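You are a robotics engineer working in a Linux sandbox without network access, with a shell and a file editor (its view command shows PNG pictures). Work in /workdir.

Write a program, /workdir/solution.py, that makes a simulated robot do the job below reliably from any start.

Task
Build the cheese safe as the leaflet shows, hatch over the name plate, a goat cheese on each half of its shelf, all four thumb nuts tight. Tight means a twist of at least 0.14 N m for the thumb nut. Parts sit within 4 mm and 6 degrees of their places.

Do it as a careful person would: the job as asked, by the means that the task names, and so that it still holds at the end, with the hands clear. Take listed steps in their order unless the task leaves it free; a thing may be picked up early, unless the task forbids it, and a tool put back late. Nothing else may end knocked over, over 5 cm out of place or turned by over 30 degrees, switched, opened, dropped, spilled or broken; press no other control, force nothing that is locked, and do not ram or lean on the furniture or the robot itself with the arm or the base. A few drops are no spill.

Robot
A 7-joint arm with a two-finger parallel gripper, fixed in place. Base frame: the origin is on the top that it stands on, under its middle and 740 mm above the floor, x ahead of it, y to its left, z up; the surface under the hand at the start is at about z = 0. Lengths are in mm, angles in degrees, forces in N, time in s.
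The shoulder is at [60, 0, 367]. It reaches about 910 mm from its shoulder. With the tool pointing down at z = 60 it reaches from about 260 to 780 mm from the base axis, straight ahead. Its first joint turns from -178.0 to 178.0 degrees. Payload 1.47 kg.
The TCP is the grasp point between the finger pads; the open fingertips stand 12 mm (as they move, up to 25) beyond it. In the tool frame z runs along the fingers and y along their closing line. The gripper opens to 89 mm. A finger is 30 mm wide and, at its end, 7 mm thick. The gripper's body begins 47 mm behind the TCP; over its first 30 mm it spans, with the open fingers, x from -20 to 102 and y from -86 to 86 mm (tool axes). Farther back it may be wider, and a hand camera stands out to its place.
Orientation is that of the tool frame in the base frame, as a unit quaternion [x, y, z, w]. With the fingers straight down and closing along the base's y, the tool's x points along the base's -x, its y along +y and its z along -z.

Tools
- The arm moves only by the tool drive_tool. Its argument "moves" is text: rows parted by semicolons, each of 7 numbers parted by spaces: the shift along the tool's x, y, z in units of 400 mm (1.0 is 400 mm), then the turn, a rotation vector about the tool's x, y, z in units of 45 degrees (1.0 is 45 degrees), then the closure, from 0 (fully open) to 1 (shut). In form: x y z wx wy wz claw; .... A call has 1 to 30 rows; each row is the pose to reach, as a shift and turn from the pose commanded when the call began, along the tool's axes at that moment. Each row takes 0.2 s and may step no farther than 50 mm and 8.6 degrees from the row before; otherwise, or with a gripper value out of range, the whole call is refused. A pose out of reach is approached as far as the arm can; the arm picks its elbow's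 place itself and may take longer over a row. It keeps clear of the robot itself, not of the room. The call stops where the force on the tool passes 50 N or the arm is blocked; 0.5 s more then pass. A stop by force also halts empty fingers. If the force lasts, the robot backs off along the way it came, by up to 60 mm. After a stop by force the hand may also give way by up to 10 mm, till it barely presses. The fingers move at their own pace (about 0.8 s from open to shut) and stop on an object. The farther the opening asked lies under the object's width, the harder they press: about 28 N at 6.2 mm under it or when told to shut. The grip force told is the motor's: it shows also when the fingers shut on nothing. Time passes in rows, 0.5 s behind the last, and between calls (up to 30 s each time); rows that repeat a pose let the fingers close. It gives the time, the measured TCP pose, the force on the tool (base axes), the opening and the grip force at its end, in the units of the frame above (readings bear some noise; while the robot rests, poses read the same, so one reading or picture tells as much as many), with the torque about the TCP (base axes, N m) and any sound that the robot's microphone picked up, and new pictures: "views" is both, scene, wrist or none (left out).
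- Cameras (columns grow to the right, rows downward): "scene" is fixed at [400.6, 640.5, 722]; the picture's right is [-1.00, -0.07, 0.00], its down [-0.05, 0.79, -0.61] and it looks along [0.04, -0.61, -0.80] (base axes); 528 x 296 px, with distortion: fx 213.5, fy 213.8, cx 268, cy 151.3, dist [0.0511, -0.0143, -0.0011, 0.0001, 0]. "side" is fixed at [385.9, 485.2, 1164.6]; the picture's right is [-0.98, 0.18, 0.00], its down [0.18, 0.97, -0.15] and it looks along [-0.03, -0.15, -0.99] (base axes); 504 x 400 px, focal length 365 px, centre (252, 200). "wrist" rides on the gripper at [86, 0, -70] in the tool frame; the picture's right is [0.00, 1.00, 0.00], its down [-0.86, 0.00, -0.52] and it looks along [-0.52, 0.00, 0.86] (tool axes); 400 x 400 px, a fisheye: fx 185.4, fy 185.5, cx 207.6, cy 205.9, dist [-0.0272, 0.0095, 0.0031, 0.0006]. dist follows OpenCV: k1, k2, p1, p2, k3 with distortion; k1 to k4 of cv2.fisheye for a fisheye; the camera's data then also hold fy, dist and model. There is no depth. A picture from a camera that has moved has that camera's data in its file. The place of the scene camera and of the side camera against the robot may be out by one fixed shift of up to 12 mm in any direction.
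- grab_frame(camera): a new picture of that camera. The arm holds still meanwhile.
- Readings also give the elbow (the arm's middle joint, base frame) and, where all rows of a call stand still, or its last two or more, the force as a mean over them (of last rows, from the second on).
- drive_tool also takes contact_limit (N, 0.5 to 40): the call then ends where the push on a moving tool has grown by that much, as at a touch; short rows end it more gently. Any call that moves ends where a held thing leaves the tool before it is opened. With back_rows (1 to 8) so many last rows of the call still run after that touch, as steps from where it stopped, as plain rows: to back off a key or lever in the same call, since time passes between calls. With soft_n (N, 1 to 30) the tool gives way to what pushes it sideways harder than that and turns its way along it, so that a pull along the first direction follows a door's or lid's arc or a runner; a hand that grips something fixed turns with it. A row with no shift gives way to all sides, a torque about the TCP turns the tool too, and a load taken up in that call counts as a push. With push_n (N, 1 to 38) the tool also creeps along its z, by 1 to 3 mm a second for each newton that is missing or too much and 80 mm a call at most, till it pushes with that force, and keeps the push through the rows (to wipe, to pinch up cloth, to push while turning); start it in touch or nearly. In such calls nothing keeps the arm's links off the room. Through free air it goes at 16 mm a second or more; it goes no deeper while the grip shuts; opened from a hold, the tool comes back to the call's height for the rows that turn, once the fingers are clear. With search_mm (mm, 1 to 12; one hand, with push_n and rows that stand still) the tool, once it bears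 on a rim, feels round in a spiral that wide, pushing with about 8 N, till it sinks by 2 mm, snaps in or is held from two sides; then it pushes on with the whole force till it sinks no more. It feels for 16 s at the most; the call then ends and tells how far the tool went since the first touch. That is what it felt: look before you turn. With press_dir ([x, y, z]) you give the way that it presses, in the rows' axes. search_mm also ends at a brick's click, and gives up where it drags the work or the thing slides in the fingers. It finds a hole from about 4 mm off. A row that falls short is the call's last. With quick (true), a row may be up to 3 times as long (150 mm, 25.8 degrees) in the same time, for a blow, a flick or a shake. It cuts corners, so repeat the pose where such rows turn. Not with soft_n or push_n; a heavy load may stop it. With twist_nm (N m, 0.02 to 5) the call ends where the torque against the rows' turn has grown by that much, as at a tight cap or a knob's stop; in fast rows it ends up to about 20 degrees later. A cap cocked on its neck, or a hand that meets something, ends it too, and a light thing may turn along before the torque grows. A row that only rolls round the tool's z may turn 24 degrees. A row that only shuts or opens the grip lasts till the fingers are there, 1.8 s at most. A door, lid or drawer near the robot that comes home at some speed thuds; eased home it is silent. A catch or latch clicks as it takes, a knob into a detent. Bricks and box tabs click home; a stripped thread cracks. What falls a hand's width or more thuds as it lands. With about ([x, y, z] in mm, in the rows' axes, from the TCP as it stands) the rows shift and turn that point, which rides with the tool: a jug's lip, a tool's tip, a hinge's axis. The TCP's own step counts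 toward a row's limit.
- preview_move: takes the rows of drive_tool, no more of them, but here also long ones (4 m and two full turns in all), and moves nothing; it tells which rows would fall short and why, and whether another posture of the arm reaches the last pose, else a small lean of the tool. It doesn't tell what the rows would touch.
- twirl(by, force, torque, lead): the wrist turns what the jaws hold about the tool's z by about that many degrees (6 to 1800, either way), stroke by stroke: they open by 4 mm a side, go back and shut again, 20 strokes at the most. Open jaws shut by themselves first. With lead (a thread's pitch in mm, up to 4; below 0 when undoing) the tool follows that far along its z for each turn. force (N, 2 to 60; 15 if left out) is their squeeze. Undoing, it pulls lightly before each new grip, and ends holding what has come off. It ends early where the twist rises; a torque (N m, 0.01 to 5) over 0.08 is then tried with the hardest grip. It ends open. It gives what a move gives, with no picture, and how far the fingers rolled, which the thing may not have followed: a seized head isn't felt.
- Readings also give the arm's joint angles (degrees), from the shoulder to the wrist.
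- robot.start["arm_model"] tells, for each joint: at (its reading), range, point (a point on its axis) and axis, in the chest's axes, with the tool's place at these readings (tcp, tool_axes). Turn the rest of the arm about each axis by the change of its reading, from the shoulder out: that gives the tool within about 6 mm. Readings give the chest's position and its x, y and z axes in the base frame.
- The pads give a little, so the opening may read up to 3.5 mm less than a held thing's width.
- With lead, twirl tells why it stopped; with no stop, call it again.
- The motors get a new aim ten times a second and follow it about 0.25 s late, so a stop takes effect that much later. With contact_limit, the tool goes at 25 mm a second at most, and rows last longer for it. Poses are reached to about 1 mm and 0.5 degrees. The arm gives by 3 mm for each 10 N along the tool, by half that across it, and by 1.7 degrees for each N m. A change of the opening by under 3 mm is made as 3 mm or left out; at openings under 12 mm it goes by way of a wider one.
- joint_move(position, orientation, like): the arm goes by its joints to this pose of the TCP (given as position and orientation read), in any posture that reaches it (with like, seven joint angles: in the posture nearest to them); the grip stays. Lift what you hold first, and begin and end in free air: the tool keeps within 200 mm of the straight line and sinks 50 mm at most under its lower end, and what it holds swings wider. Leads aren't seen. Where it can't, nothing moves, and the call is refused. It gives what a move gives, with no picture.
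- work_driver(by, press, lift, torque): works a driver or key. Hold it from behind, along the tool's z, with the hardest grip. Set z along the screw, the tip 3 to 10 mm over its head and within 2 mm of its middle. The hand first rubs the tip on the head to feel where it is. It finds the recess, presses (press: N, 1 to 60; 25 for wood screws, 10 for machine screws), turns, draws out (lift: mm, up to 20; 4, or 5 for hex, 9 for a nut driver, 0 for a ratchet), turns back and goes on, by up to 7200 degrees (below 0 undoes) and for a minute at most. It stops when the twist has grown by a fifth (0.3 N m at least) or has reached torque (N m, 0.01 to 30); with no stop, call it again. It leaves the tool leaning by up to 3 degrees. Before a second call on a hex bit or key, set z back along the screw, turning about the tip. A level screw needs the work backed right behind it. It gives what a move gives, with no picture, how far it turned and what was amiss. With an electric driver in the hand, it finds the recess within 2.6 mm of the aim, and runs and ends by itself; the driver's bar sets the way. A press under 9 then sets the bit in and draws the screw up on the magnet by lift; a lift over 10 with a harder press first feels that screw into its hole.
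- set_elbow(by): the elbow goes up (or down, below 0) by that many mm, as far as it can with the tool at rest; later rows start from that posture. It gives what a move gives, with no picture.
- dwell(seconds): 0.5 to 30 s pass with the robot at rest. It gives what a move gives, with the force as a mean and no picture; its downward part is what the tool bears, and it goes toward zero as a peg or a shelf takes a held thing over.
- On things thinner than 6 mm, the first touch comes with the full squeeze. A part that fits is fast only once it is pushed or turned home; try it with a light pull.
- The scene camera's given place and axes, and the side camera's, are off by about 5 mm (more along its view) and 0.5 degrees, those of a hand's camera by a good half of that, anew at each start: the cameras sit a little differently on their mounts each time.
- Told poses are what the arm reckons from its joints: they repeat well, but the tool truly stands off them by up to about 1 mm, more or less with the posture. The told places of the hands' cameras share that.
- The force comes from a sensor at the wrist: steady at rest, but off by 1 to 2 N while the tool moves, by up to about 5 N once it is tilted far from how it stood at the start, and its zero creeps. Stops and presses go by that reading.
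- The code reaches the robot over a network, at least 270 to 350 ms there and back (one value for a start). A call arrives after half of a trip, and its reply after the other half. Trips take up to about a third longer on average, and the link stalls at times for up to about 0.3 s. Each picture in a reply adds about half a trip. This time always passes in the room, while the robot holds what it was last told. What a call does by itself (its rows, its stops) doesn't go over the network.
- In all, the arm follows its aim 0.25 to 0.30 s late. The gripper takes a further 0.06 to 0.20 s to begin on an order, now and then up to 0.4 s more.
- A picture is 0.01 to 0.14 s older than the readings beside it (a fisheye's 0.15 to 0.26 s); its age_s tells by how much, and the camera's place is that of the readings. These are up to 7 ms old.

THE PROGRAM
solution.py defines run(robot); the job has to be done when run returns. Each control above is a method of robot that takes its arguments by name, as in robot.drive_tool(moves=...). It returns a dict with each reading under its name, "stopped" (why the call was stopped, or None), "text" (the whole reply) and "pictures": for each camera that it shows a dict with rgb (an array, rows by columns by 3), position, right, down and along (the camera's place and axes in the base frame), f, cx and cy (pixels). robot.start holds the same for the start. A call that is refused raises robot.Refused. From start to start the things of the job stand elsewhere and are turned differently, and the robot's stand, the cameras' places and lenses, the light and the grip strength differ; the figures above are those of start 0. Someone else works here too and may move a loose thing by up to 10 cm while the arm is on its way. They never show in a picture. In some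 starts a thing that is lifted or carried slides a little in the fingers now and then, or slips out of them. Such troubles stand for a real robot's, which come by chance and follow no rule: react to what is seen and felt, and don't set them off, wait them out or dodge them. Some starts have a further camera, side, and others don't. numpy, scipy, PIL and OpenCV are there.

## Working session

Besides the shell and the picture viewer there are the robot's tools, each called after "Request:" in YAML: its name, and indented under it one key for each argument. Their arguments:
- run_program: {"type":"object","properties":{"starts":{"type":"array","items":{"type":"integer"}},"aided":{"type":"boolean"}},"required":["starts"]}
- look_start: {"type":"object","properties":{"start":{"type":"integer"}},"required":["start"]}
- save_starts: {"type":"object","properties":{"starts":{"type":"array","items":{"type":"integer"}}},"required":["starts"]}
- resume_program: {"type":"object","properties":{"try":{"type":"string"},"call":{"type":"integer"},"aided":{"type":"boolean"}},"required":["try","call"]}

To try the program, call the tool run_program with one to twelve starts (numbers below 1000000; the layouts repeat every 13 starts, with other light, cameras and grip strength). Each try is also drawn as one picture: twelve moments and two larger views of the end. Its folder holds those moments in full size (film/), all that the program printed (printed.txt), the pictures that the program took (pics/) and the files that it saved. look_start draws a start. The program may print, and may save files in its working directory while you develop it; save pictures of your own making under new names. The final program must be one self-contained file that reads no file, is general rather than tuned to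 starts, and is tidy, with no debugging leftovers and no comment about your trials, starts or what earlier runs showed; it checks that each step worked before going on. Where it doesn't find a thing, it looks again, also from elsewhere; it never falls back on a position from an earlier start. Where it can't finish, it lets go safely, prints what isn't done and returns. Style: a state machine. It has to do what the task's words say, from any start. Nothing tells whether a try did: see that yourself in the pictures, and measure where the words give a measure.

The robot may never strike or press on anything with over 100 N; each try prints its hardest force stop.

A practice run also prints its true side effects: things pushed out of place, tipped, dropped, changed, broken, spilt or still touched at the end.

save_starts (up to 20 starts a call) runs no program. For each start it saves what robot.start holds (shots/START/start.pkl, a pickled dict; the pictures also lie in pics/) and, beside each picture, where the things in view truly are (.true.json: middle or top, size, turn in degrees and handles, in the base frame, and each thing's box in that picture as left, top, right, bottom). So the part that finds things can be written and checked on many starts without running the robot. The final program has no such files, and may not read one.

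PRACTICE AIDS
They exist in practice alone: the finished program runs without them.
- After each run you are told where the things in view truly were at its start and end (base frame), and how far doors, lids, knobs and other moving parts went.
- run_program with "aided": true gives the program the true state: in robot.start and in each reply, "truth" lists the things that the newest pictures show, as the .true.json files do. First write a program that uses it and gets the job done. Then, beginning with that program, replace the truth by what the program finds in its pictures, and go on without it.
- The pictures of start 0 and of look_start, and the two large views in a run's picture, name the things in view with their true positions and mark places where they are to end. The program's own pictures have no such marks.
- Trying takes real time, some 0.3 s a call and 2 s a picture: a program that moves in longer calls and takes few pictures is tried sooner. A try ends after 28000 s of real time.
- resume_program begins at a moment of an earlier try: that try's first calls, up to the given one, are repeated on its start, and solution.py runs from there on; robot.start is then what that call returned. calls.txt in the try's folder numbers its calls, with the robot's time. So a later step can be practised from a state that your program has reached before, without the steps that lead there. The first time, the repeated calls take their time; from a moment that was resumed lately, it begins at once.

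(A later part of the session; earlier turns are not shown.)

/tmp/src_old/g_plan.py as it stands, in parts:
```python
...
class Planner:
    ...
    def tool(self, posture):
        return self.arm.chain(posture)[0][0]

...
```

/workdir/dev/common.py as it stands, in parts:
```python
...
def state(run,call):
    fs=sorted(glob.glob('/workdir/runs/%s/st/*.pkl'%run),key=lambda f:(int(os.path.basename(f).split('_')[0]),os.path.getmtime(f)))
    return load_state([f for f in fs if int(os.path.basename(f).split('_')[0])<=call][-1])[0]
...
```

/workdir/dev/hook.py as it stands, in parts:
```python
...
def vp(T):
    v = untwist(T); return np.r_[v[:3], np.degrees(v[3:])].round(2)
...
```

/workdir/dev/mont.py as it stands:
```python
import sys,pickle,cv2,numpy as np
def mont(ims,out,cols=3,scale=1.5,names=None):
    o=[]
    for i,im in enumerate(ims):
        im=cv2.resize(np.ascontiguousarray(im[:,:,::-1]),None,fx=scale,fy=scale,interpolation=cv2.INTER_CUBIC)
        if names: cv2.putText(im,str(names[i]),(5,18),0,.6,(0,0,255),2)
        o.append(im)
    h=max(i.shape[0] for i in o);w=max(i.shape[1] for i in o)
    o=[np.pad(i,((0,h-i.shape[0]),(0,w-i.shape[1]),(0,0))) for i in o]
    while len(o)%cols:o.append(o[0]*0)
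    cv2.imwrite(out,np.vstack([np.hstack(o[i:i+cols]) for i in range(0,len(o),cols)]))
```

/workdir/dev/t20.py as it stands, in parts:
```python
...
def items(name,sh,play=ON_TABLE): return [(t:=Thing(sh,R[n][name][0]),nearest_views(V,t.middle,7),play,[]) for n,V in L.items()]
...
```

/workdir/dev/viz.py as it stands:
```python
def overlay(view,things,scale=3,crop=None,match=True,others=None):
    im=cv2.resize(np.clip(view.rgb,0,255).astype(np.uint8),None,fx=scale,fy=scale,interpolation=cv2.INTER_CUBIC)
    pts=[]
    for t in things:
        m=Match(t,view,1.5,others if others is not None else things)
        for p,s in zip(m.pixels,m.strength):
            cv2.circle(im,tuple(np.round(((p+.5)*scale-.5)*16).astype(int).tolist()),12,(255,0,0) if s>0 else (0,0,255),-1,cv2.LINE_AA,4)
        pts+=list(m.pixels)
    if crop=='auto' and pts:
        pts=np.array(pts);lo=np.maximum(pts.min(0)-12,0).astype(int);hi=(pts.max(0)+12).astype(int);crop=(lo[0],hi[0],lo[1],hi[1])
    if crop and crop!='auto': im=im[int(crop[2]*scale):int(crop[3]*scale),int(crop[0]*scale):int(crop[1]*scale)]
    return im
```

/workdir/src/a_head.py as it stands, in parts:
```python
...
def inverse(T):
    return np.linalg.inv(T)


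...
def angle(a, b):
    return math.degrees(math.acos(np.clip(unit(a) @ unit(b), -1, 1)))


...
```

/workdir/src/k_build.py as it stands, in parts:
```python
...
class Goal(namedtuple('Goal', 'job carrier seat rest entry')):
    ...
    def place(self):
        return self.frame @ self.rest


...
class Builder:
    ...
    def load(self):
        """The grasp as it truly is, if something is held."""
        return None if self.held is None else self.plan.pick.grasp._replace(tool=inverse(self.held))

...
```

View /workdir/v/a.png

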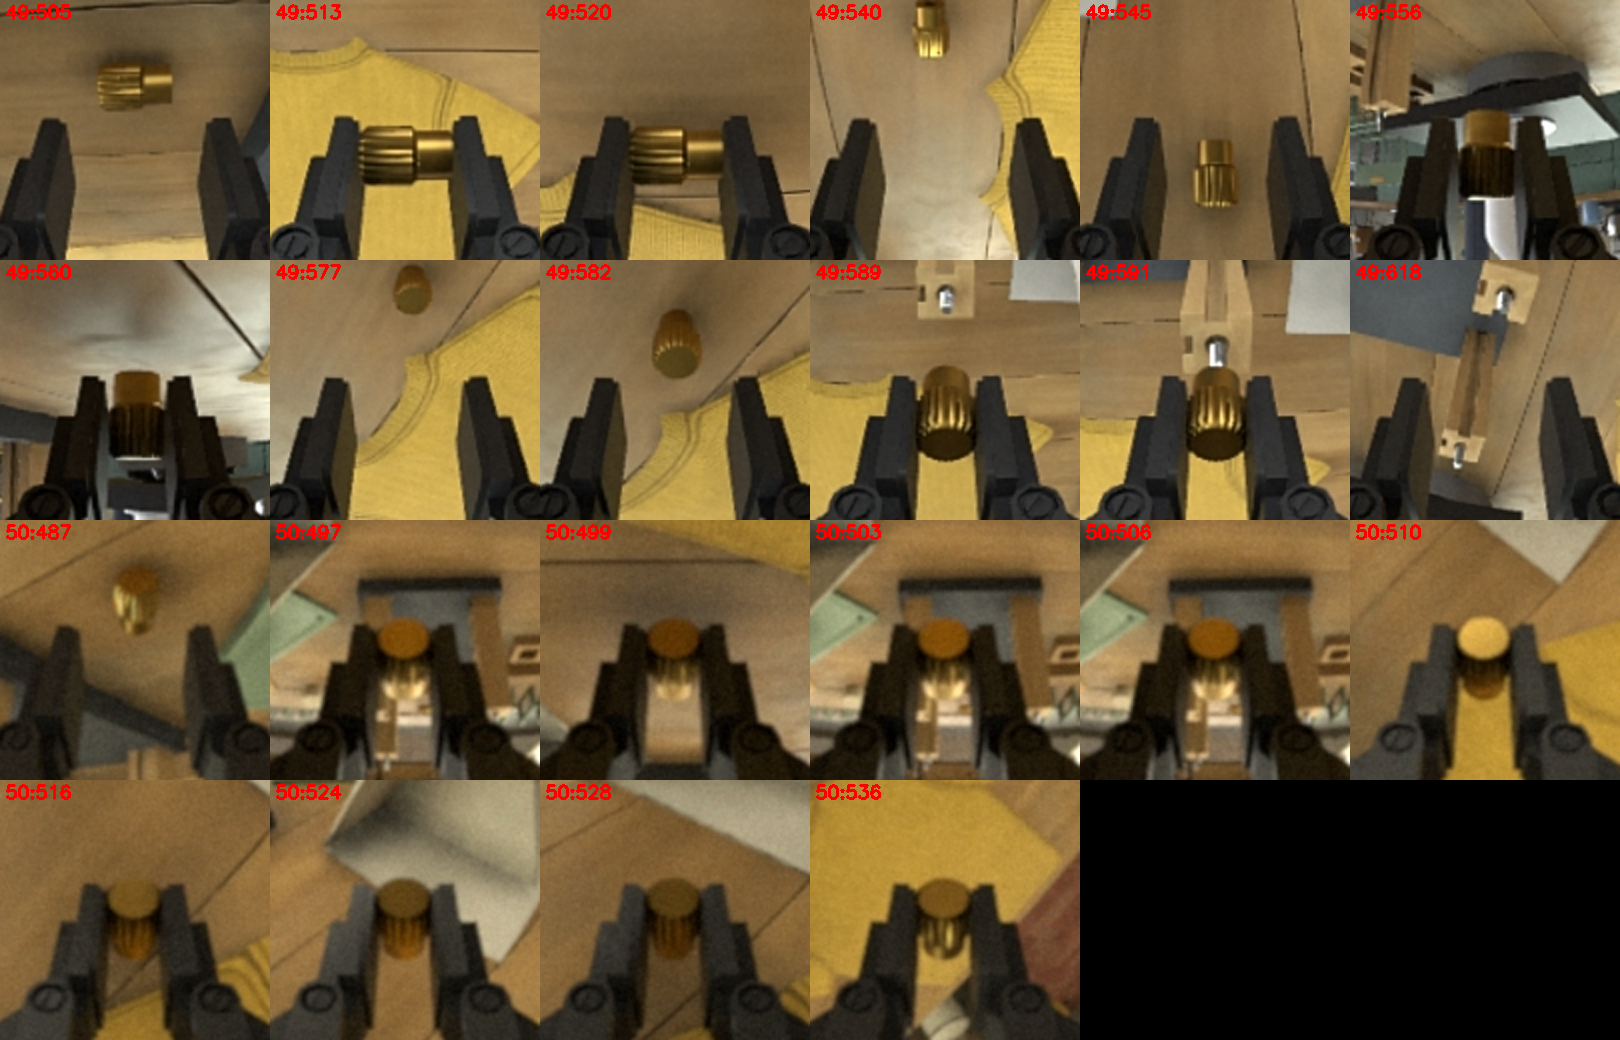

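```bash
cd /workdir && cat > dev/t52.py <<'E'
exec(open('/workdir/dev/common.py').read())
for n,c in ((39,586),(40,622),(41,838),(48,755),(49,609)):
    run='023_start%d'%n;b=state(run,c);L=pickle.load(open('runs/%s/log.pkl'%run,'rb'))[0]
    print('==',n,'held',vp(b.held@inverse(b.plan.goal.rest))[:3],'tilt',round(angle(b.held[:3,2],-Z),1),'goal',b.plan.goal.place[:3,3],'tool',b.arm.tool[:3,3],'tooltilt',round(angle(b.arm.tool[:3,2],-Z),1),b.arm.posture)
    for cc,nm,kw,d in L:
        if c-7<=cc<=c+1 and 'position' in d: print('  ',cc,nm,d['position'],d['force'],d['wrist_torque'],d['opening'])
    T=[t for cc,nm,kw,d in L if c-60<cc<c+14 and isinstance(d,dict) for t in [dict(t,call=cc) for t in d.get('truth',[])] if 'nut' in t['name']]
    seen=set()
    for t in T:
        k=tuple(np.round(t['centre']))
        if k not in seen: print('     ',t['call'],t['centre'],t.get('size'),{a:v for a,v in t.items() if a not in ('name','centre','size','call','box')})
        seen.add(k)
    print(set(t['name'] for t in L[5][3].get('truth',[])), [t['centre'] for cc,nm,kw,d in L if isinstance(d,dict) for t in d.get('truth',[]) if 'base' in t['name']][-1])
E
python dev/t52.py 2>&1 | cut -c1-260
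```

```text
== 39 held [-5.15  0.12 45.4 ] tilt 6.0 goal [450.47 246.62 174.69] tool [450.14 247.03 223.14] tooltilt 6.2 [  25.6   10.     5.9  121.5    1.9   54.3 -149.5]
   579 drive_tool [449.2, 247.0, 228.2] [0.0, 0.0, -0.1] [0.02, -0.01, 0.0] 19.1
   580 drive_tool [449.1, 247.0, 227.7] [0.2, 0.1, 0.0] [0.0, 0.01, 0.0] 19.1
   581 drive_tool [449.1, 247.0, 227.8] [0.2, 0.2, 0.1] [-0.02, 0.01, 0.0] 19.1
   582 drive_tool [449.0, 246.9, 226.7] [0.2, 0.2, 0.2] [-0.03, 0.01, 0.0] 19.1
   583 drive_tool [449.2, 247.1, 225.5] [0.2, 0.1, 0.2] [0.0, 0.01, 0.01] 19.1
   584 drive_tool [449.3, 247.1, 225.7] [0.2, 0.2, 0.2] [-0.02, 0.01, 0.0] 19.1
   585 drive_tool [449.5, 247.2, 225.4] [0.3, 0.3, 2.2] [-0.02, -0.01, 0.0] 19.1
   586 drive_tool [449.6, 247.3, 225.4] [-1.0, -0.7, 5.1] [-0.02, 0.05, 0.0] 19.1
   587 twirl [452.6, 247.6, 219.8] [0.1, 0.3, 0.4] [-0.03, 0.0, 0.01] 29.0
{'divided shelf', 'long screen', 'goat cheese', 'short screen', 'slate base', 'grooved post', 'sliding hatch', 'notched roof'} [360.0, 185.0, 92.0]
== 40 held [-3.11  0.21 42.61] tilt 4.4 goal [397.71 -28.93 175.21] tool [397.66 -28.8  219.08] tooltilt 4.3 [ -5.2 -17.4  -1.7 154.4   4.9  40.8 -58.2]
   615 drive_tool [396.6, -30.6, 225.0] [-0.1, 0.0, -0.5] [0.02, -0.04, 0.02] 19.2
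   616 drive_tool [396.7, -30.5, 223.8] [0.1, 0.2, -0.5] [0.0, -0.01, 0.01] 19.2
   617 drive_tool [396.6, -30.5, 223.9] [-0.1, 0.4, -0.5] [-0.03, -0.03, 0.0] 19.2
   618 drive_tool [396.6, -30.6, 222.8] [-0.1, -0.1, -0.2] [-0.01, -0.04, 0.0] 19.2
   619 drive_tool [396.6, -30.8, 222.6] [-1.0, -0.5, 2.1] [-0.02, 0.02, 0.0] 19.2
   620 drive_tool [396.8, -30.3, 220.9] [1.1, 0.7, -0.3] [0.0, -0.08, 0.01] 19.2
   621 drive_tool [396.8, -30.4, 220.9] [1.2, 1.4, -0.5] [-0.02, -0.11, -0.02] 19.2
   622 drive_tool [396.8, -30.4, 220.9] [-0.7, 1.2, 2.6] [-0.04, -0.06, -0.02] 19.2
   623 twirl [396.7, -30.3, 216.0] [-0.2, 0.2, 0.0] [0.0, -0.06, 0.01] 29.7
{'divided shelf', 'long screen', 'goat cheese', 'short screen', 'slate base', 'grooved post', 'sliding hatch', 'notched roof'} [292.0, -54.0, 92.0]
== 41 held [-6.32  0.29 46.65] tilt 1.6 goal [327.64   6.78 175.61] tool [324.31  10.86 224.35] tooltilt 1.2 [   2.1  -32.8   -0.3  164.4    0.7   49.4 -131.1]
   831 drive_tool [324.3, 10.6, 229.2] [0.2, -0.1, -0.4] [0.02, 0.05, 0.03] 19.1
   832 drive_tool [324.4, 10.4, 227.9] [0.0, -0.5, -0.5] [0.06, 0.03, 0.03] 19.1
   833 drive_tool [324.2, 10.4, 227.8] [0.2, 0.0, -0.4] [0.0, 0.05, 0.03] 19.1
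   834 drive_tool [324.3, 10.6, 226.5] [0.2, -0.3, -0.4] [0.06, 0.05, 0.03] 19.1
   835 drive_tool [324.2, 10.7, 225.2] [0.4, 0.0, -0.1] [0.0, 0.08, 0.03] 19.1
   836 drive_tool [324.4, 10.6, 224.4] [0.5, 0.1, -0.1] [0.0, 0.09, 0.03] 19.1
   837 drive_tool [324.4, 10.6, 224.4] [0.5, 0.2, -0.1] [-0.02, 0.1, 0.03] 19.1
   838 drive_tool [324.7, 10.7, 224.3] [-0.1, 0.1, 2.9] [-0.01, 0.09, 0.03] 19.1
   839 twirl [326.3, 7.2, 221.8] [0.5, -0.1, 0.1] [0.01, 0.09, 0.04] 28.8
{'divided shelf', 'long screen', 'goat cheese', 'short screen', 'slate base', 'grooved post', 'sliding hatch', 'notched roof'} [432.0, -19.0, 92.0]
== 48 held [-8.47  0.07 52.94] tilt 0.5 goal [ 347.05 -450.04  174.74] tool [ 347.36 -441.42  226.45] tooltilt 0.6 [ -57.2   17.3    0.5  112.    -0.8   50.9 -146.1]
   748 drive_tool [347.3, -440.3, 231.1] [0.5, 0.5, -0.2] [-0.08, 0.07, 0.02] 19.2
   749 drive_tool [347.2, -440.5, 230.0] [0.2, 0.5, -0.4] [-0.08, 0.04, 0.02] 19.2
   750 drive_tool [347.3, -440.5, 230.2] [0.2, 0.4, -0.5] [-0.07, 0.03, 0.02] 19.2
   751 drive_tool [347.4, -440.4, 228.5] [0.1, 0.2, -0.4] [-0.04, 0.02, 0.01] 19.2
   752 drive_tool [347.5, -440.4, 227.5] [0.3, 0.2, -0.2] [-0.03, 0.05, 0.02] 19.2
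   753 drive_tool [347.6, -440.4, 227.7] [0.4, 0.1, -0.2] [-0.02, 0.06, 0.02] 19.2
   754 drive_tool [347.7, -440.6, 227.0] [0.5, 0.0, 0.7] [-0.06, 0.04, 0.02] 19.2
   755 drive_tool [347.7, -440.5, 227.0] [0.0, 0.8, 2.8] [-0.05, 0.06, 0.01] 19.2
   756 twirl [346.3, -441.3, 223.3] [0.6, 0.2, 0.1] [-0.04, 0.08, 0.02] 0.0
{'divided shelf', 'long screen', 'goat cheese', 'short screen', 'slate base', 'grooved post', 'sliding hatch', 'notched roof'} [285.0, -360.0, 92.0]
== 49 held [-2.72 -0.01 40.92] tilt 3.6 goal [487.26 -30.64 174.72] tool [487.22 -30.48 220.86] tooltilt 3.9 [ -4.6   1.3  -0.9 134.1   5.9  45.3 -97.3]
   602 drive_tool [486.9, -29.0, 226.2] [0.1, -0.1, 0.0] [-0.01, 0.0, -0.02] 19.2
   603 drive_tool [486.9, -29.1, 226.2] [0.4, -0.2, 0.1] [0.01, 0.03, -0.02] 19.2
   604 drive_tool [486.8, -29.1, 224.9] [0.4, -0.2, 0.1] [0.0, 0.04, -0.02] 19.2
   605 drive_tool [486.8, -29.1, 225.0] [0.3, -0.1, 0.4] [0.0, 0.03, -0.02] 19.2
   606 drive_tool [486.9, -28.3, 223.8] [0.7, -0.2, 0.0] [0.02, 0.09, -0.01] 19.2
   607 drive_tool [486.8, -28.6, 222.5] [0.3, 0.1, 0.3] [-0.03, 0.03, -0.02] 19.2
   608 drive_tool [486.8, -28.6, 222.6] [0.4, 0.0, 0.4] [-0.02, 0.05, -0.01] 19.2
   609 drive_tool [487.5, -28.6, 222.6] [0.0, 0.4, 3.3] [-0.04, 0.01, -0.02] 19.2
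   610 twirl [487.4, -28.6, 219.4] [0.1, 0.1, 0.5] [-0.04, 0.0, -0.01] 0.0
{'divided shelf', 'long screen', 'goat cheese', 'short screen', 'slate base', 'grooved post', 'sliding hatch', 'notched roof'} [430.0, 63.0, 92.0]
```

```bash
cd /workdir; wc -l src/*; ls dev runs
```

```text
   109 src/a_head.py
   143 src/b_shape.py
   159 src/c_parts.py
   336 src/d_vision.py
   164 src/e_find.py
   117 src/f_arm.py
   277 src/g_plan.py
   151 src/h_robot.py
   147 src/i_room.py
    69 src/j_seat.py
   485 src/k_build.py
  2157 total
dev:
arm0.py
arm1.py
build.sh
cal004.pkl
cal004b.pkl
common.py
crop.py
det0.pkl
det1.pkl
det2.pkl
dimfit.py
dims.py
dims2.py
dims3.py
dims4.py
dry.py
e1.py
e2.py
e3.py
e4.py
e5.py
e6.py
e7.py
e8.py
ed.py
hand.pkl
hand.py
hook.py
kin0.py
leaf.py
lg.py
lib0.py
m.py
mk.sh
mkworld.py
mont.py
mounts0.pkl
ortho.py
pic.py
replay.py
shapes0.py
smoke.py
sv
t1.py
t10.py
t11.py
t12.py
t13.py
t14.py
t15.py
t16.py
t17.py
t18.py
t19.py
t2.py
t20.py
t21.py
t22.py
t23.py
t24.py
t25.py
t26.py
t27.py
t28.py
t29.py
t3.py
t30.py
t31.py
t32.py
t33.py
t34.py
t35.py
t36.py
t37.py
t38.py
t39.py
t4.py
t40.py
t41.py
t42.py
t43.py
t44.py
t45.py
t46.py
t47.py
t48.py
t49.py
t5.py
t50.py
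t51.py
t52.py
t6.py
t7.py
t8.py
t9.py
tm.py
tr.py
viz.py
w
world.py

runs:
002_start6
003_start0
004_start0
005_start4
006_start1
006_start2
006_start3
006_start5
006_start6
006_start7
007_start10
007_start11
007_start12
007_start13
007_start4
007_start8
007_start9
008_start2
009_start2
010_start2
011_start2
012_start2
013_start2
014_start2
015_start2
016_start2
017_start2
018_start2
019_start2
020_start2
021_start11
021_start12
021_start2
021_start8
022_start26
022_start27
022_start28
022_start29
022_start30
022_start31
022_start32
022_start33
022_start34
022_start35
022_start36
022_start37
023_start39
023_start40
023_start41
023_start42
023_start43
023_start44
023_start45
023_start46
023_start47
023_start48
023_start49
023_start50
```

```bash
cd /workdir; cat src/a_head.py src/b_shape.py src/c_parts.py
```

```text
"""Builds the cheese safe of the leaflet.

A state machine (class Builder) works through the leaflet's steps. Parts are found and measured by fitting edge
models to pictures of the wrist camera, moves are planned against those models, and joints are made by touch.
Lengths are in mm, angles in degrees, forces in N; a pose is a 4 x 4 matrix.
"""
import copy
import enum
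import functools
import itertools
import math
from collections import Counter, namedtuple

import cv2
import numpy as np
from scipy import ndimage
from scipy.spatial import cKDTree
from scipy.spatial.transform import Rotation

X, Y, Z = np.eye(3)
LEVEL = np.eye(4)


class Trouble(Exception):
    """A step did not work as planned."""


# ---------------------------------------------------------------- poses

def unit(v):
    v = np.asarray(v, float)
    return v / np.maximum(np.linalg.norm(v, axis=-1, keepdims=True), 1e-12)


def pose(rot=None, at=(0, 0, 0)):
    T = LEVEL.copy()
    if rot is not None:
        T[:3, :3] = rot
    T[:3, 3] = at
    return T


def shift(x=0.0, y=0.0, z=0.0):
    return pose(None, (x, y, z))


def turn(axis, degrees):
    return pose(Rotation.from_rotvec(np.asarray(axis, float) * math.radians(degrees)).as_matrix())


def flat(x, y, yaw, z=0.0):
    return shift(x, y, z) @ turn(Z, yaw)


def inverse(T):
    return np.linalg.inv(T)


def apply(T, points):
    return np.asarray(points, float) @ T[:3, :3].T + T[:3, 3]


def twist(v):
    """The pose for a shift v[:3] and a rotation vector v[3:] in radians."""
    return pose(Rotation.from_rotvec(v[3:]).as_matrix(), v[:3])


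def untwist(T):
    return np.r_[T[:3, 3], Rotation.from_matrix(T[:3, :3]).as_rotvec()]


def apart(A, B):
    """Distance and angle between two poses."""
    v = untwist(inverse(A) @ B)
    return np.linalg.norm(v[:3]), math.degrees(np.linalg.norm(v[3:]))


def blend(A, B, share):
    return A @ twist(untwist(inverse(A) @ B) * share)


def bearing(v):
    return math.degrees(math.atan2(v[1], v[0]))


def angle(a, b):
    return math.degrees(math.acos(np.clip(unit(a) @ unit(b), -1, 1)))


def wrap(degrees, period=360.0):
    return (degrees + period / 2) % period - period / 2


def levelled(T):
    """The pose turned about its origin, the short way, until its z axis points straight up."""
    axis = np.cross(T[:3, 2], Z)
    return pose(turn(unit(axis), angle(T[:3, 2], Z))[:3, :3] @ T[:3, :3], T[:3, 3])


def about(pivot, T):
    """The motion T, carried out about a pivot instead of the origin."""
    return shift(*pivot) @ T @ shift(*-np.asarray(pivot, float))


def downward(at, yaw, lean=0.0):
    """A tool pose with the fingers down, the camera on the side `yaw`, the fingertips swung to that side by `lean`."""
    return flat(at[0], at[1], yaw, at[2]) @ turn(X, 180) @ turn(Y, lean)


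# ---------------------------------------------------------------- models of the things

class Shape:
    """Solids (boxes and cylinders along z) with points on the edges that a picture shows of them.

    A shape with a tint is found by its outline alone, as a patch that is yellower (1) or paler (-1) than wood."""

    def __init__(self, name, step, tint=0):
        self.name, self.step, self.tint = name, step, tint
        self.boxes = np.zeros((0, 2, 3))
        self.cylinders = np.zeros((0, 5))
        self.points, self.tangents = np.zeros((0, 3)), np.zeros((0, 3))
        self.limbs, self.spans, self.ids = np.zeros(0), np.zeros(0), np.zeros(0, int)
        self.telling = np.zeros(0, bool)  # the edge points that other things are least likely to mimic
        self.mirrors = [LEVEL]  # the motions that leave the thing looking the same
        self.colour, self.painted, self.unpainted = None, np.zeros((0, 3)), np.zeros((0, 3))

    def box(self, x0, x1, y0, y1, z0, z1):
        self.boxes = np.concatenate([self.boxes, np.sort([[[x0, y0, z0], [x1, y1, z1]]], axis=1)])

    def cylinder(self, x, y, radius, z0, z1):
        self.cylinders = np.vstack([self.cylinders, [x, y, radius, z0, z1]])

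    def _add(self, points, tangents, span, limb=0.0):
        n = len(points)
        self.ids = np.r_[self.ids, np.full(n, self.ids.max(initial=-1) + 1)]
        self.points, self.telling = np.vstack([self.points, points]), np.r_[self.telling, np.ones(n, bool)]
        self.tangents = np.vstack([self.tangents, np.broadcast_to(tangents, (n, 3))])
        self.limbs, self.spans = np.r_[self.limbs, np.full(n, limb)], np.r_[self.spans, np.full(n, span)]

    def line(self, a, b, step=None, limb=0.0):
        a, b = np.array(a, float), np.array(b, float)
        length = np.linalg.norm(b - a)
        n = max(1, int(length / (step or self.step) + 0.37))
        self._add(a + np.outer((np.arange(n) + 0.5) / n, b - a), unit(b - a), length / n, limb)

    def loop(self, corners, z, step=None):
        for a, b in zip(corners, corners[1:] + corners[:1]):
            self.line((*a, z), (*b, z), step)

    def prism(self, corners, z0, z1, step=None):
        self.loop(corners, z0, step)
        self.loop(corners, z1, step)
        for corner in corners:
            self.line((*corner, z0), (*corner, z1), step)

    def ring(self, x, y, radius, z, n):
        a = np.arange(n) * 2 * np.pi / n
        self._add(np.c_[x + radius * np.cos(a), y + radius * np.sin(a), np.full(n, z)],
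                  np.c_[-np.sin(a), np.cos(a), np.zeros(n)], 2 * np.pi * radius / n)

    def sides(self, x, y, radius, z0, z1, step=None):
        """The two outlines of a cylinder, which move with the point of view."""
        for side in (1, -1):
            self.line((x, y, z0), (x, y, z1), step, side * radius)

    def paint(self, colour, inside, outside=()):
        """Points that show the thing's colour, and points beside it that do not."""
        self.colour, self.painted, self.unpainted = colour, np.reshape(inside, (-1, 3)), np.reshape(outside, (-1, 3))

    def edges(self, eye):
        """The edge points as seen from `eye`."""
        if not self.limbs.any():
            return self.points
        across = unit(np.cross(self.tangents, eye - self.points))
        return self.points + across * self.limbs[:, None]

    def hides(self, eye, points, slack=0.25):
        """Which of the points have a solid between them and `eye`."""
        ray = points - eye
        ray = np.where(np.abs(ray) < 1e-9, 1e-9, ray)
        end = (1 - 0.6 / np.linalg.norm(ray, axis=1))[:, None]
        hidden = np.zeros(len(points), bool)
        if len(self.boxes):
            t0 = (self.boxes[:, 0] + slack - eye) / ray[:, None]
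            t1 = (self.boxes[:, 1] - slack - eye) / ray[:, None]
            enter, leave = np.minimum(t0, t1).max(2), np.maximum(t0, t1).min(2)
            hidden |= ((enter < leave) & (enter < end) & (leave > 0)).any(1)
        if len(self.cylinders):
            c = self.cylinders
            offset = eye[:2] - c[:, :2]
            a, b = (ray[:, :2] ** 2).sum(1)[:, None], ray[:, :2] @ offset.T
            gap = b * b - a * ((offset ** 2).sum(1) - (c[:, 2] - slack) ** 2)
            root = np.sqrt(np.maximum(gap, 0))
            t0, t1 = (c[:, 3] + slack - eye[2]) / ray[:, 2:], (c[:, 4] - slack - eye[2]) / ray[:, 2:]
            enter = np.maximum((-b - root) / a, np.minimum(t0, t1))
            leave = np.minimum((-b + root) / a, np.maximum(t0, t1))
            hidden |= ((gap > 0) & (enter < leave) & (enter < end) & (leave > 0)).any(1)
        return hidden

    def inner_side(self, eye, points, tangents):
        """For edge points on the outline, the side (1 or -1) on which the solids lie; 0 for other points."""
        ray = points - eye
        across = unit(np.cross(tangents, ray)) * 1.3
        return self.hides(eye, eye + 2 * (ray + across)).astype(int) - self.hides(eye, eye + 2 * (ray - across))

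    def distance(self, points):
        """Signed distance from the points to the solids."""
        return self.clearance(np.reshape(points, (-1, 3)).T).reshape(np.shape(points)[:-1])

    def clearance(self, columns):
        """The same for points given as columns."""
        def joined(a, b):
            return np.sqrt(np.maximum(a, 0) ** 2 + np.maximum(b, 0) ** 2) + np.minimum(np.maximum(a, b), 0)
        x, y, z = np.abs(columns[:, None] - self.centres) - self.halves
        return joined(joined(x, y) - self.rounding, z).min(0)

    def finish(self):
        c = self.cylinders
        cores = np.concatenate([self.boxes, c[:, [[0, 1, 3], [0, 1, 4]]]]).astype(np.float32)
        self.centres, self.halves = cores.mean(1).T[..., None], (cores[:, 1] - cores[:, 0]).T[..., None] / 2
        self.rounding = np.r_[np.zeros(len(self.boxes)), c[:, 2]].astype(np.float32)[:, None]
        self.low = np.vstack([self.boxes[:, 0], np.c_[c[:, :2] - c[:, 2:3], c[:, 3]]]).min(0)
        self.high = np.vstack([self.boxes[:, 1], np.c_[c[:, :2] + c[:, 2:3], c[:, 4]]]).max(0)
        self.middle, self.radius = (self.low + self.high) / 2, np.linalg.norm(self.high - self.low) / 2
        self.skin = self._skin()
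        return self

    def _skin(self, step=9):
        """Points spread over the solids' surface."""
        def spread(a, b):
            return np.linspace(a, b, math.ceil((b - a) / step) + 1)
        points = [list(itertools.product(*map(spread, lo, hi))) for lo, hi in self.boxes]
        points += [oval(r, r, z, math.ceil(r)) + (x, y, 0) for x, y, r, z0, z1 in self.cylinders for z in spread(z0, z1)]
        points = np.vstack(points)
        points = points[self.distance(points) > -0.1]
        order = np.argsort(-np.linalg.norm(points - self.middle, axis=1))
        return points[order][np.unique(np.round(points[order] / (0.8 * step)), axis=0, return_index=True)[1]]


def rectangle(x0, x1, y0, y1):
    return [(x0, y0), (x1, y0), (x1, y1), (x0, y1)]


def oval(x, y, z, n=12):
    a = np.arange(n) * 2 * np.pi / n
    return np.c_[x * np.cos(a), y * np.sin(a), np.full(n, z)]


def border(x, y, z):
    return [(a * x, b * y, z) for a in (-1, -0.5, 0, 0.5, 1) for b in (-1, -0.5, 0, 0.5, 1) if max(abs(a), abs(b)) == 1]


ROD_X, ROD_Y, ROD_TOP = 90.0, 62.0, 184.0
SOCKET_FLOOR, DECK = 20.0, 25.0
POST_HEIGHT, SCREEN_HEIGHT, HATCH_HEIGHT, SHELF_PLATE, ROOF_PLATE, NUT_HEIGHT = 145.0, 66.0, 174.0, 8.0, 10.0, 28.0
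LONG, SHORT, THICK = 78.6, 50.6, 3.9
SLOT_FLOOR, RACK_TOP, TRAY_TOP = 6.0, 28.0, 20.0
RACK_SLOTS, TRAY_SOCKETS = np.arange(-120.0, 121, 40), (-96.0, -32.0, 32.0, 96.0)
CORNERS = ((-1, -1), (1, -1), (1, 1), (-1, 1))


def base_shape():
    s, half = Shape('base', 6), 15.8
    s.box(-114, 114, -86, 86, 4, SOCKET_FLOOR)
    s.box(half - ROD_X, ROD_X - half, -86, 86, 4, DECK)
    s.box(-114, 114, half - ROD_Y, ROD_Y - half, 4, DECK)
    s.prism(rectangle(-114, 114, -86, 86), 4, DECK)
    for side in (1, -1):
        s.box(side * 114, side * (ROD_X + half), -86, 86, 4, DECK)
        s.box(-114, 114, side * 86, side * (ROD_Y + half), 4, DECK)
    for a, b in CORNERS:
        x, y = a * ROD_X, b * ROD_Y
        s.loop(rectangle(x - half, x + half, y - half, y + half), DECK)
        s.loop(rectangle(x - half, x + half, y - half, y + half), SOCKET_FLOOR)
        s.cylinder(x, y, 2.75, SOCKET_FLOOR, ROD_TOP)
        s.sides(x, y, 2.75, 40, 160, 12)
        s.sides(x, y, 2.75, 172, 182, 3)
    s.paint('slate', border(107, 79, DECK), border(126, 98, DECK))
    return s.finish()


def post_shape():
    """The grooves are in the faces toward +x and +y."""
    s, h, w, d = Shape('post', 4), 15.0, 4.6, 10.5
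    s.box(-h, d, -h, d, 0, POST_HEIGHT)
    for corner in ((-h, h, -h, -w), (-h, -w, -h, h), (w, h, w, h)):
        s.box(*corner, 0, POST_HEIGHT)
    outline = [(-h, -h), (h, -h), (h, -w), (d, -w), (d, w), (h, w), (h, h), (w, h), (w, d), (-w, d), (-w, h), (-h, h)]
    for z in (0, POST_HEIGHT):
        s.loop(outline, z)
        s.ring(0, 0, 5.15, z, 12)
    for corner in outline:
        s.line((*corner, 0), (*corner, POST_HEIGHT), 10)
    s.mirrors.append(about((0, 0, POST_HEIGHT / 2), turn(unit(X + Y), 180)))
    s.telling = np.abs(s.tangents[:, 2]) < 0.5
    return s.finish()


def panel_shape(name, half, height):
    s = Shape(name, 5)
    s.box(-half, half, -THICK, THICK, 0, height)
    for a, b in CORNERS:
        s.line((a * half, b * THICK, 0), (a * half, b * THICK, height))
        s.line((-half, a * THICK, max(b, 0) * height), (half, a * THICK, max(b, 0) * height))
        s.line((a * half, -2.7, max(b, 0) * height), (a * half, 2.7, max(b, 0) * height), 1.3)
    s.mirrors.append(turn(Z, 180))
    return s.finish()


def shelf_shape():
    s, x, y, back, front = Shape('shelf', 6), 74.4, 46.4, 66.0, -57.0
    s.box(-94, 94, -y, y, 0, SHELF_PLATE)
    s.box(-x, x, front, back, 0, SHELF_PLATE)
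    s.prism([(-x, front), (x, front), (x, -y), (94, -y), (94, y), (x, y), (x, back), (-x, back), (-x, y), (-94, y),
             (-94, -y), (-x, -y)], 0, SHELF_PLATE)
    s.box(-5.6, 5.6, -40, 40, 0, 33)
    s.prism(rectangle(-5.6, 5.6, -40, 40), SHELF_PLATE, 33)
    return s.finish()


def roof_shape():
    s, x, y, ear, notch = Shape('roof', 6), 109.3, 81.2, 80.4, -57.0
    s.box(-x, x, notch, y, 0, ROOF_PLATE)
    for side in (1, -1):
        s.box(side * ear, side * x, -y, y, 0, ROOF_PLATE)
    for a, b in CORNERS:
        s.ring(a * ROD_X, b * ROD_Y, 3.6, ROOF_PLATE, 10)
    s.prism([(-x, -y), (-ear, -y), (-ear, notch), (ear, notch), (ear, -y), (x, -y), (x, y), (-x, y)], 0, ROOF_PLATE)
    s.box(-38.5, 38.5, -6.6, 6.6, 31.5, 43)
    s.prism(rectangle(-38.5, 38.5, -6.6, 6.6), 31.5, 43)
    s.paint('green', border(100, 50, ROOF_PLATE))
    return s.finish()


def nut_shape():
    s, neck = Shape('nut', 2.5, tint=1), 11.5
    s.cylinder(0, 0, 8, 0, neck + 1)
    s.cylinder(0, 0, 10, neck, NUT_HEIGHT)
    s.sides(0, 0, 8, 0, neck)
    s.sides(0, 0, 10, neck, NUT_HEIGHT)
    for radius, z in ((8, 0), (10, neck), (10, NUT_HEIGHT)):
        s.ring(0, 0, radius, z, 16)
    s.mirrors = [turn(Z, a) for a in range(0, 360, 30)]
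    return s.finish()


def cheese_shape():
    s = Shape('cheese', 4, tint=-1)
    s.cylinder(0, 0, 25, 5, 25)
    s.cylinder(0, 0, 21, 0, 30)
    s.sides(0, 0, 25, 5, 25)
    for radius, z in ((21, 30), (25, 25), (25, 5)):
        s.ring(0, 0, radius, z, 28)
    s.mirrors = [turn(Z, a) for a in range(0, 360, 30)]
    return s.finish()


def block_shape(name, x, y, height, step=8, colour='wood'):
    s = Shape(name, step)
    s.paint(colour, border(x - 8, y - 8, height))
    s.box(-x, x, -y, y, 0, height)
    s.prism(rectangle(-x, x, -y, y), 0, height)
    return s.finish()


def tray_shape():
    s, half = Shape('tray', 5), 15.7
    s.box(-122, 122, -27, 27, 0, SLOT_FLOOR)
    s.prism(rectangle(-122, 122, -27, 27), 0, TRAY_TOP)
    for side in (1, -1):
        s.box(-122, 122, side * half, side * 27, 0, TRAY_TOP)
    for x in TRAY_SOCKETS:
        s.loop(rectangle(x - half, x + half, -half, half), TRAY_TOP)
    walls = [-122] + [x + side * half for x in TRAY_SOCKETS for side in (-1, 1)] + [122]
    for x0, x1 in zip(walls[::2], walls[1::2]):
        s.box(x0, x1, -27, 27, 0, TRAY_TOP)
    return s.finish()


def rack_shape(filled):
    """The block whose slots hold the panels across its x axis, with or without their top edges."""
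    s = block_shape('rack', 138, 92, RACK_TOP)
    for x, panel in zip(RACK_SLOTS, RACKED if filled else ()):
        s.loop(rectangle(x - THICK, x + THICK, panel.low[0], panel.high[0]), SLOT_FLOOR + panel.high[2], 8)
    return s


def leaflet_shape():
    """A card that faces -y, with the prop behind it; it stands as LEANING_BACK has it."""
    s, x, top = Shape('leaflet', 15), 211.0, 302.0
    s.box(-x, x, 0.5, 6, 0, top)
    s.box(-170, 170, 6, 170, 0, 200)
    corners = [(-x, 0, 0), (x, 0, 0), (x, 0, top), (-x, 0, top)]
    for a, b in zip(corners, corners[1:] + corners[:1]):
        s.line(a, b)
    s.paint('paper', [(u, 0, z) for z in (12, 150, 290) for u in np.linspace(12 - x, x - 12, 7)],
            [(u, 0, z) for z in (12, 150, 290) for u in (-x - 15, x + 15)]
            + [(u, y, z) for y, z in ((-18, -16), (0, 330)) for u in (-150, 0, 150)])
    return s.finish()


BASE, POST, SHELF, ROOF, NUT, CHEESE = base_shape(), post_shape(), shelf_shape(), roof_shape(), nut_shape(), cheese_shape()
LONG_SCREEN, SHORT_SCREEN = panel_shape('long screen', LONG, SCREEN_HEIGHT), panel_shape('short screen', SHORT, SCREEN_HEIGHT)
HATCH = panel_shape('hatch', LONG, HATCH_HEIGHT)
RACKED = [SHORT_SCREEN] * 4 + [LONG_SCREEN] * 2 + [HATCH]
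PLAIN_POST = block_shape('post', 15, 15, POST_HEIGHT, 5)
TRAY, BOARD, LEAFLET = tray_shape(), block_shape('board', 75, 31, 8, colour='board'), leaflet_shape()
RACK, FULL_RACK = rack_shape(False), rack_shape(True)
LEANING_BACK = shift(z=5.4) @ turn(X, -30)
```

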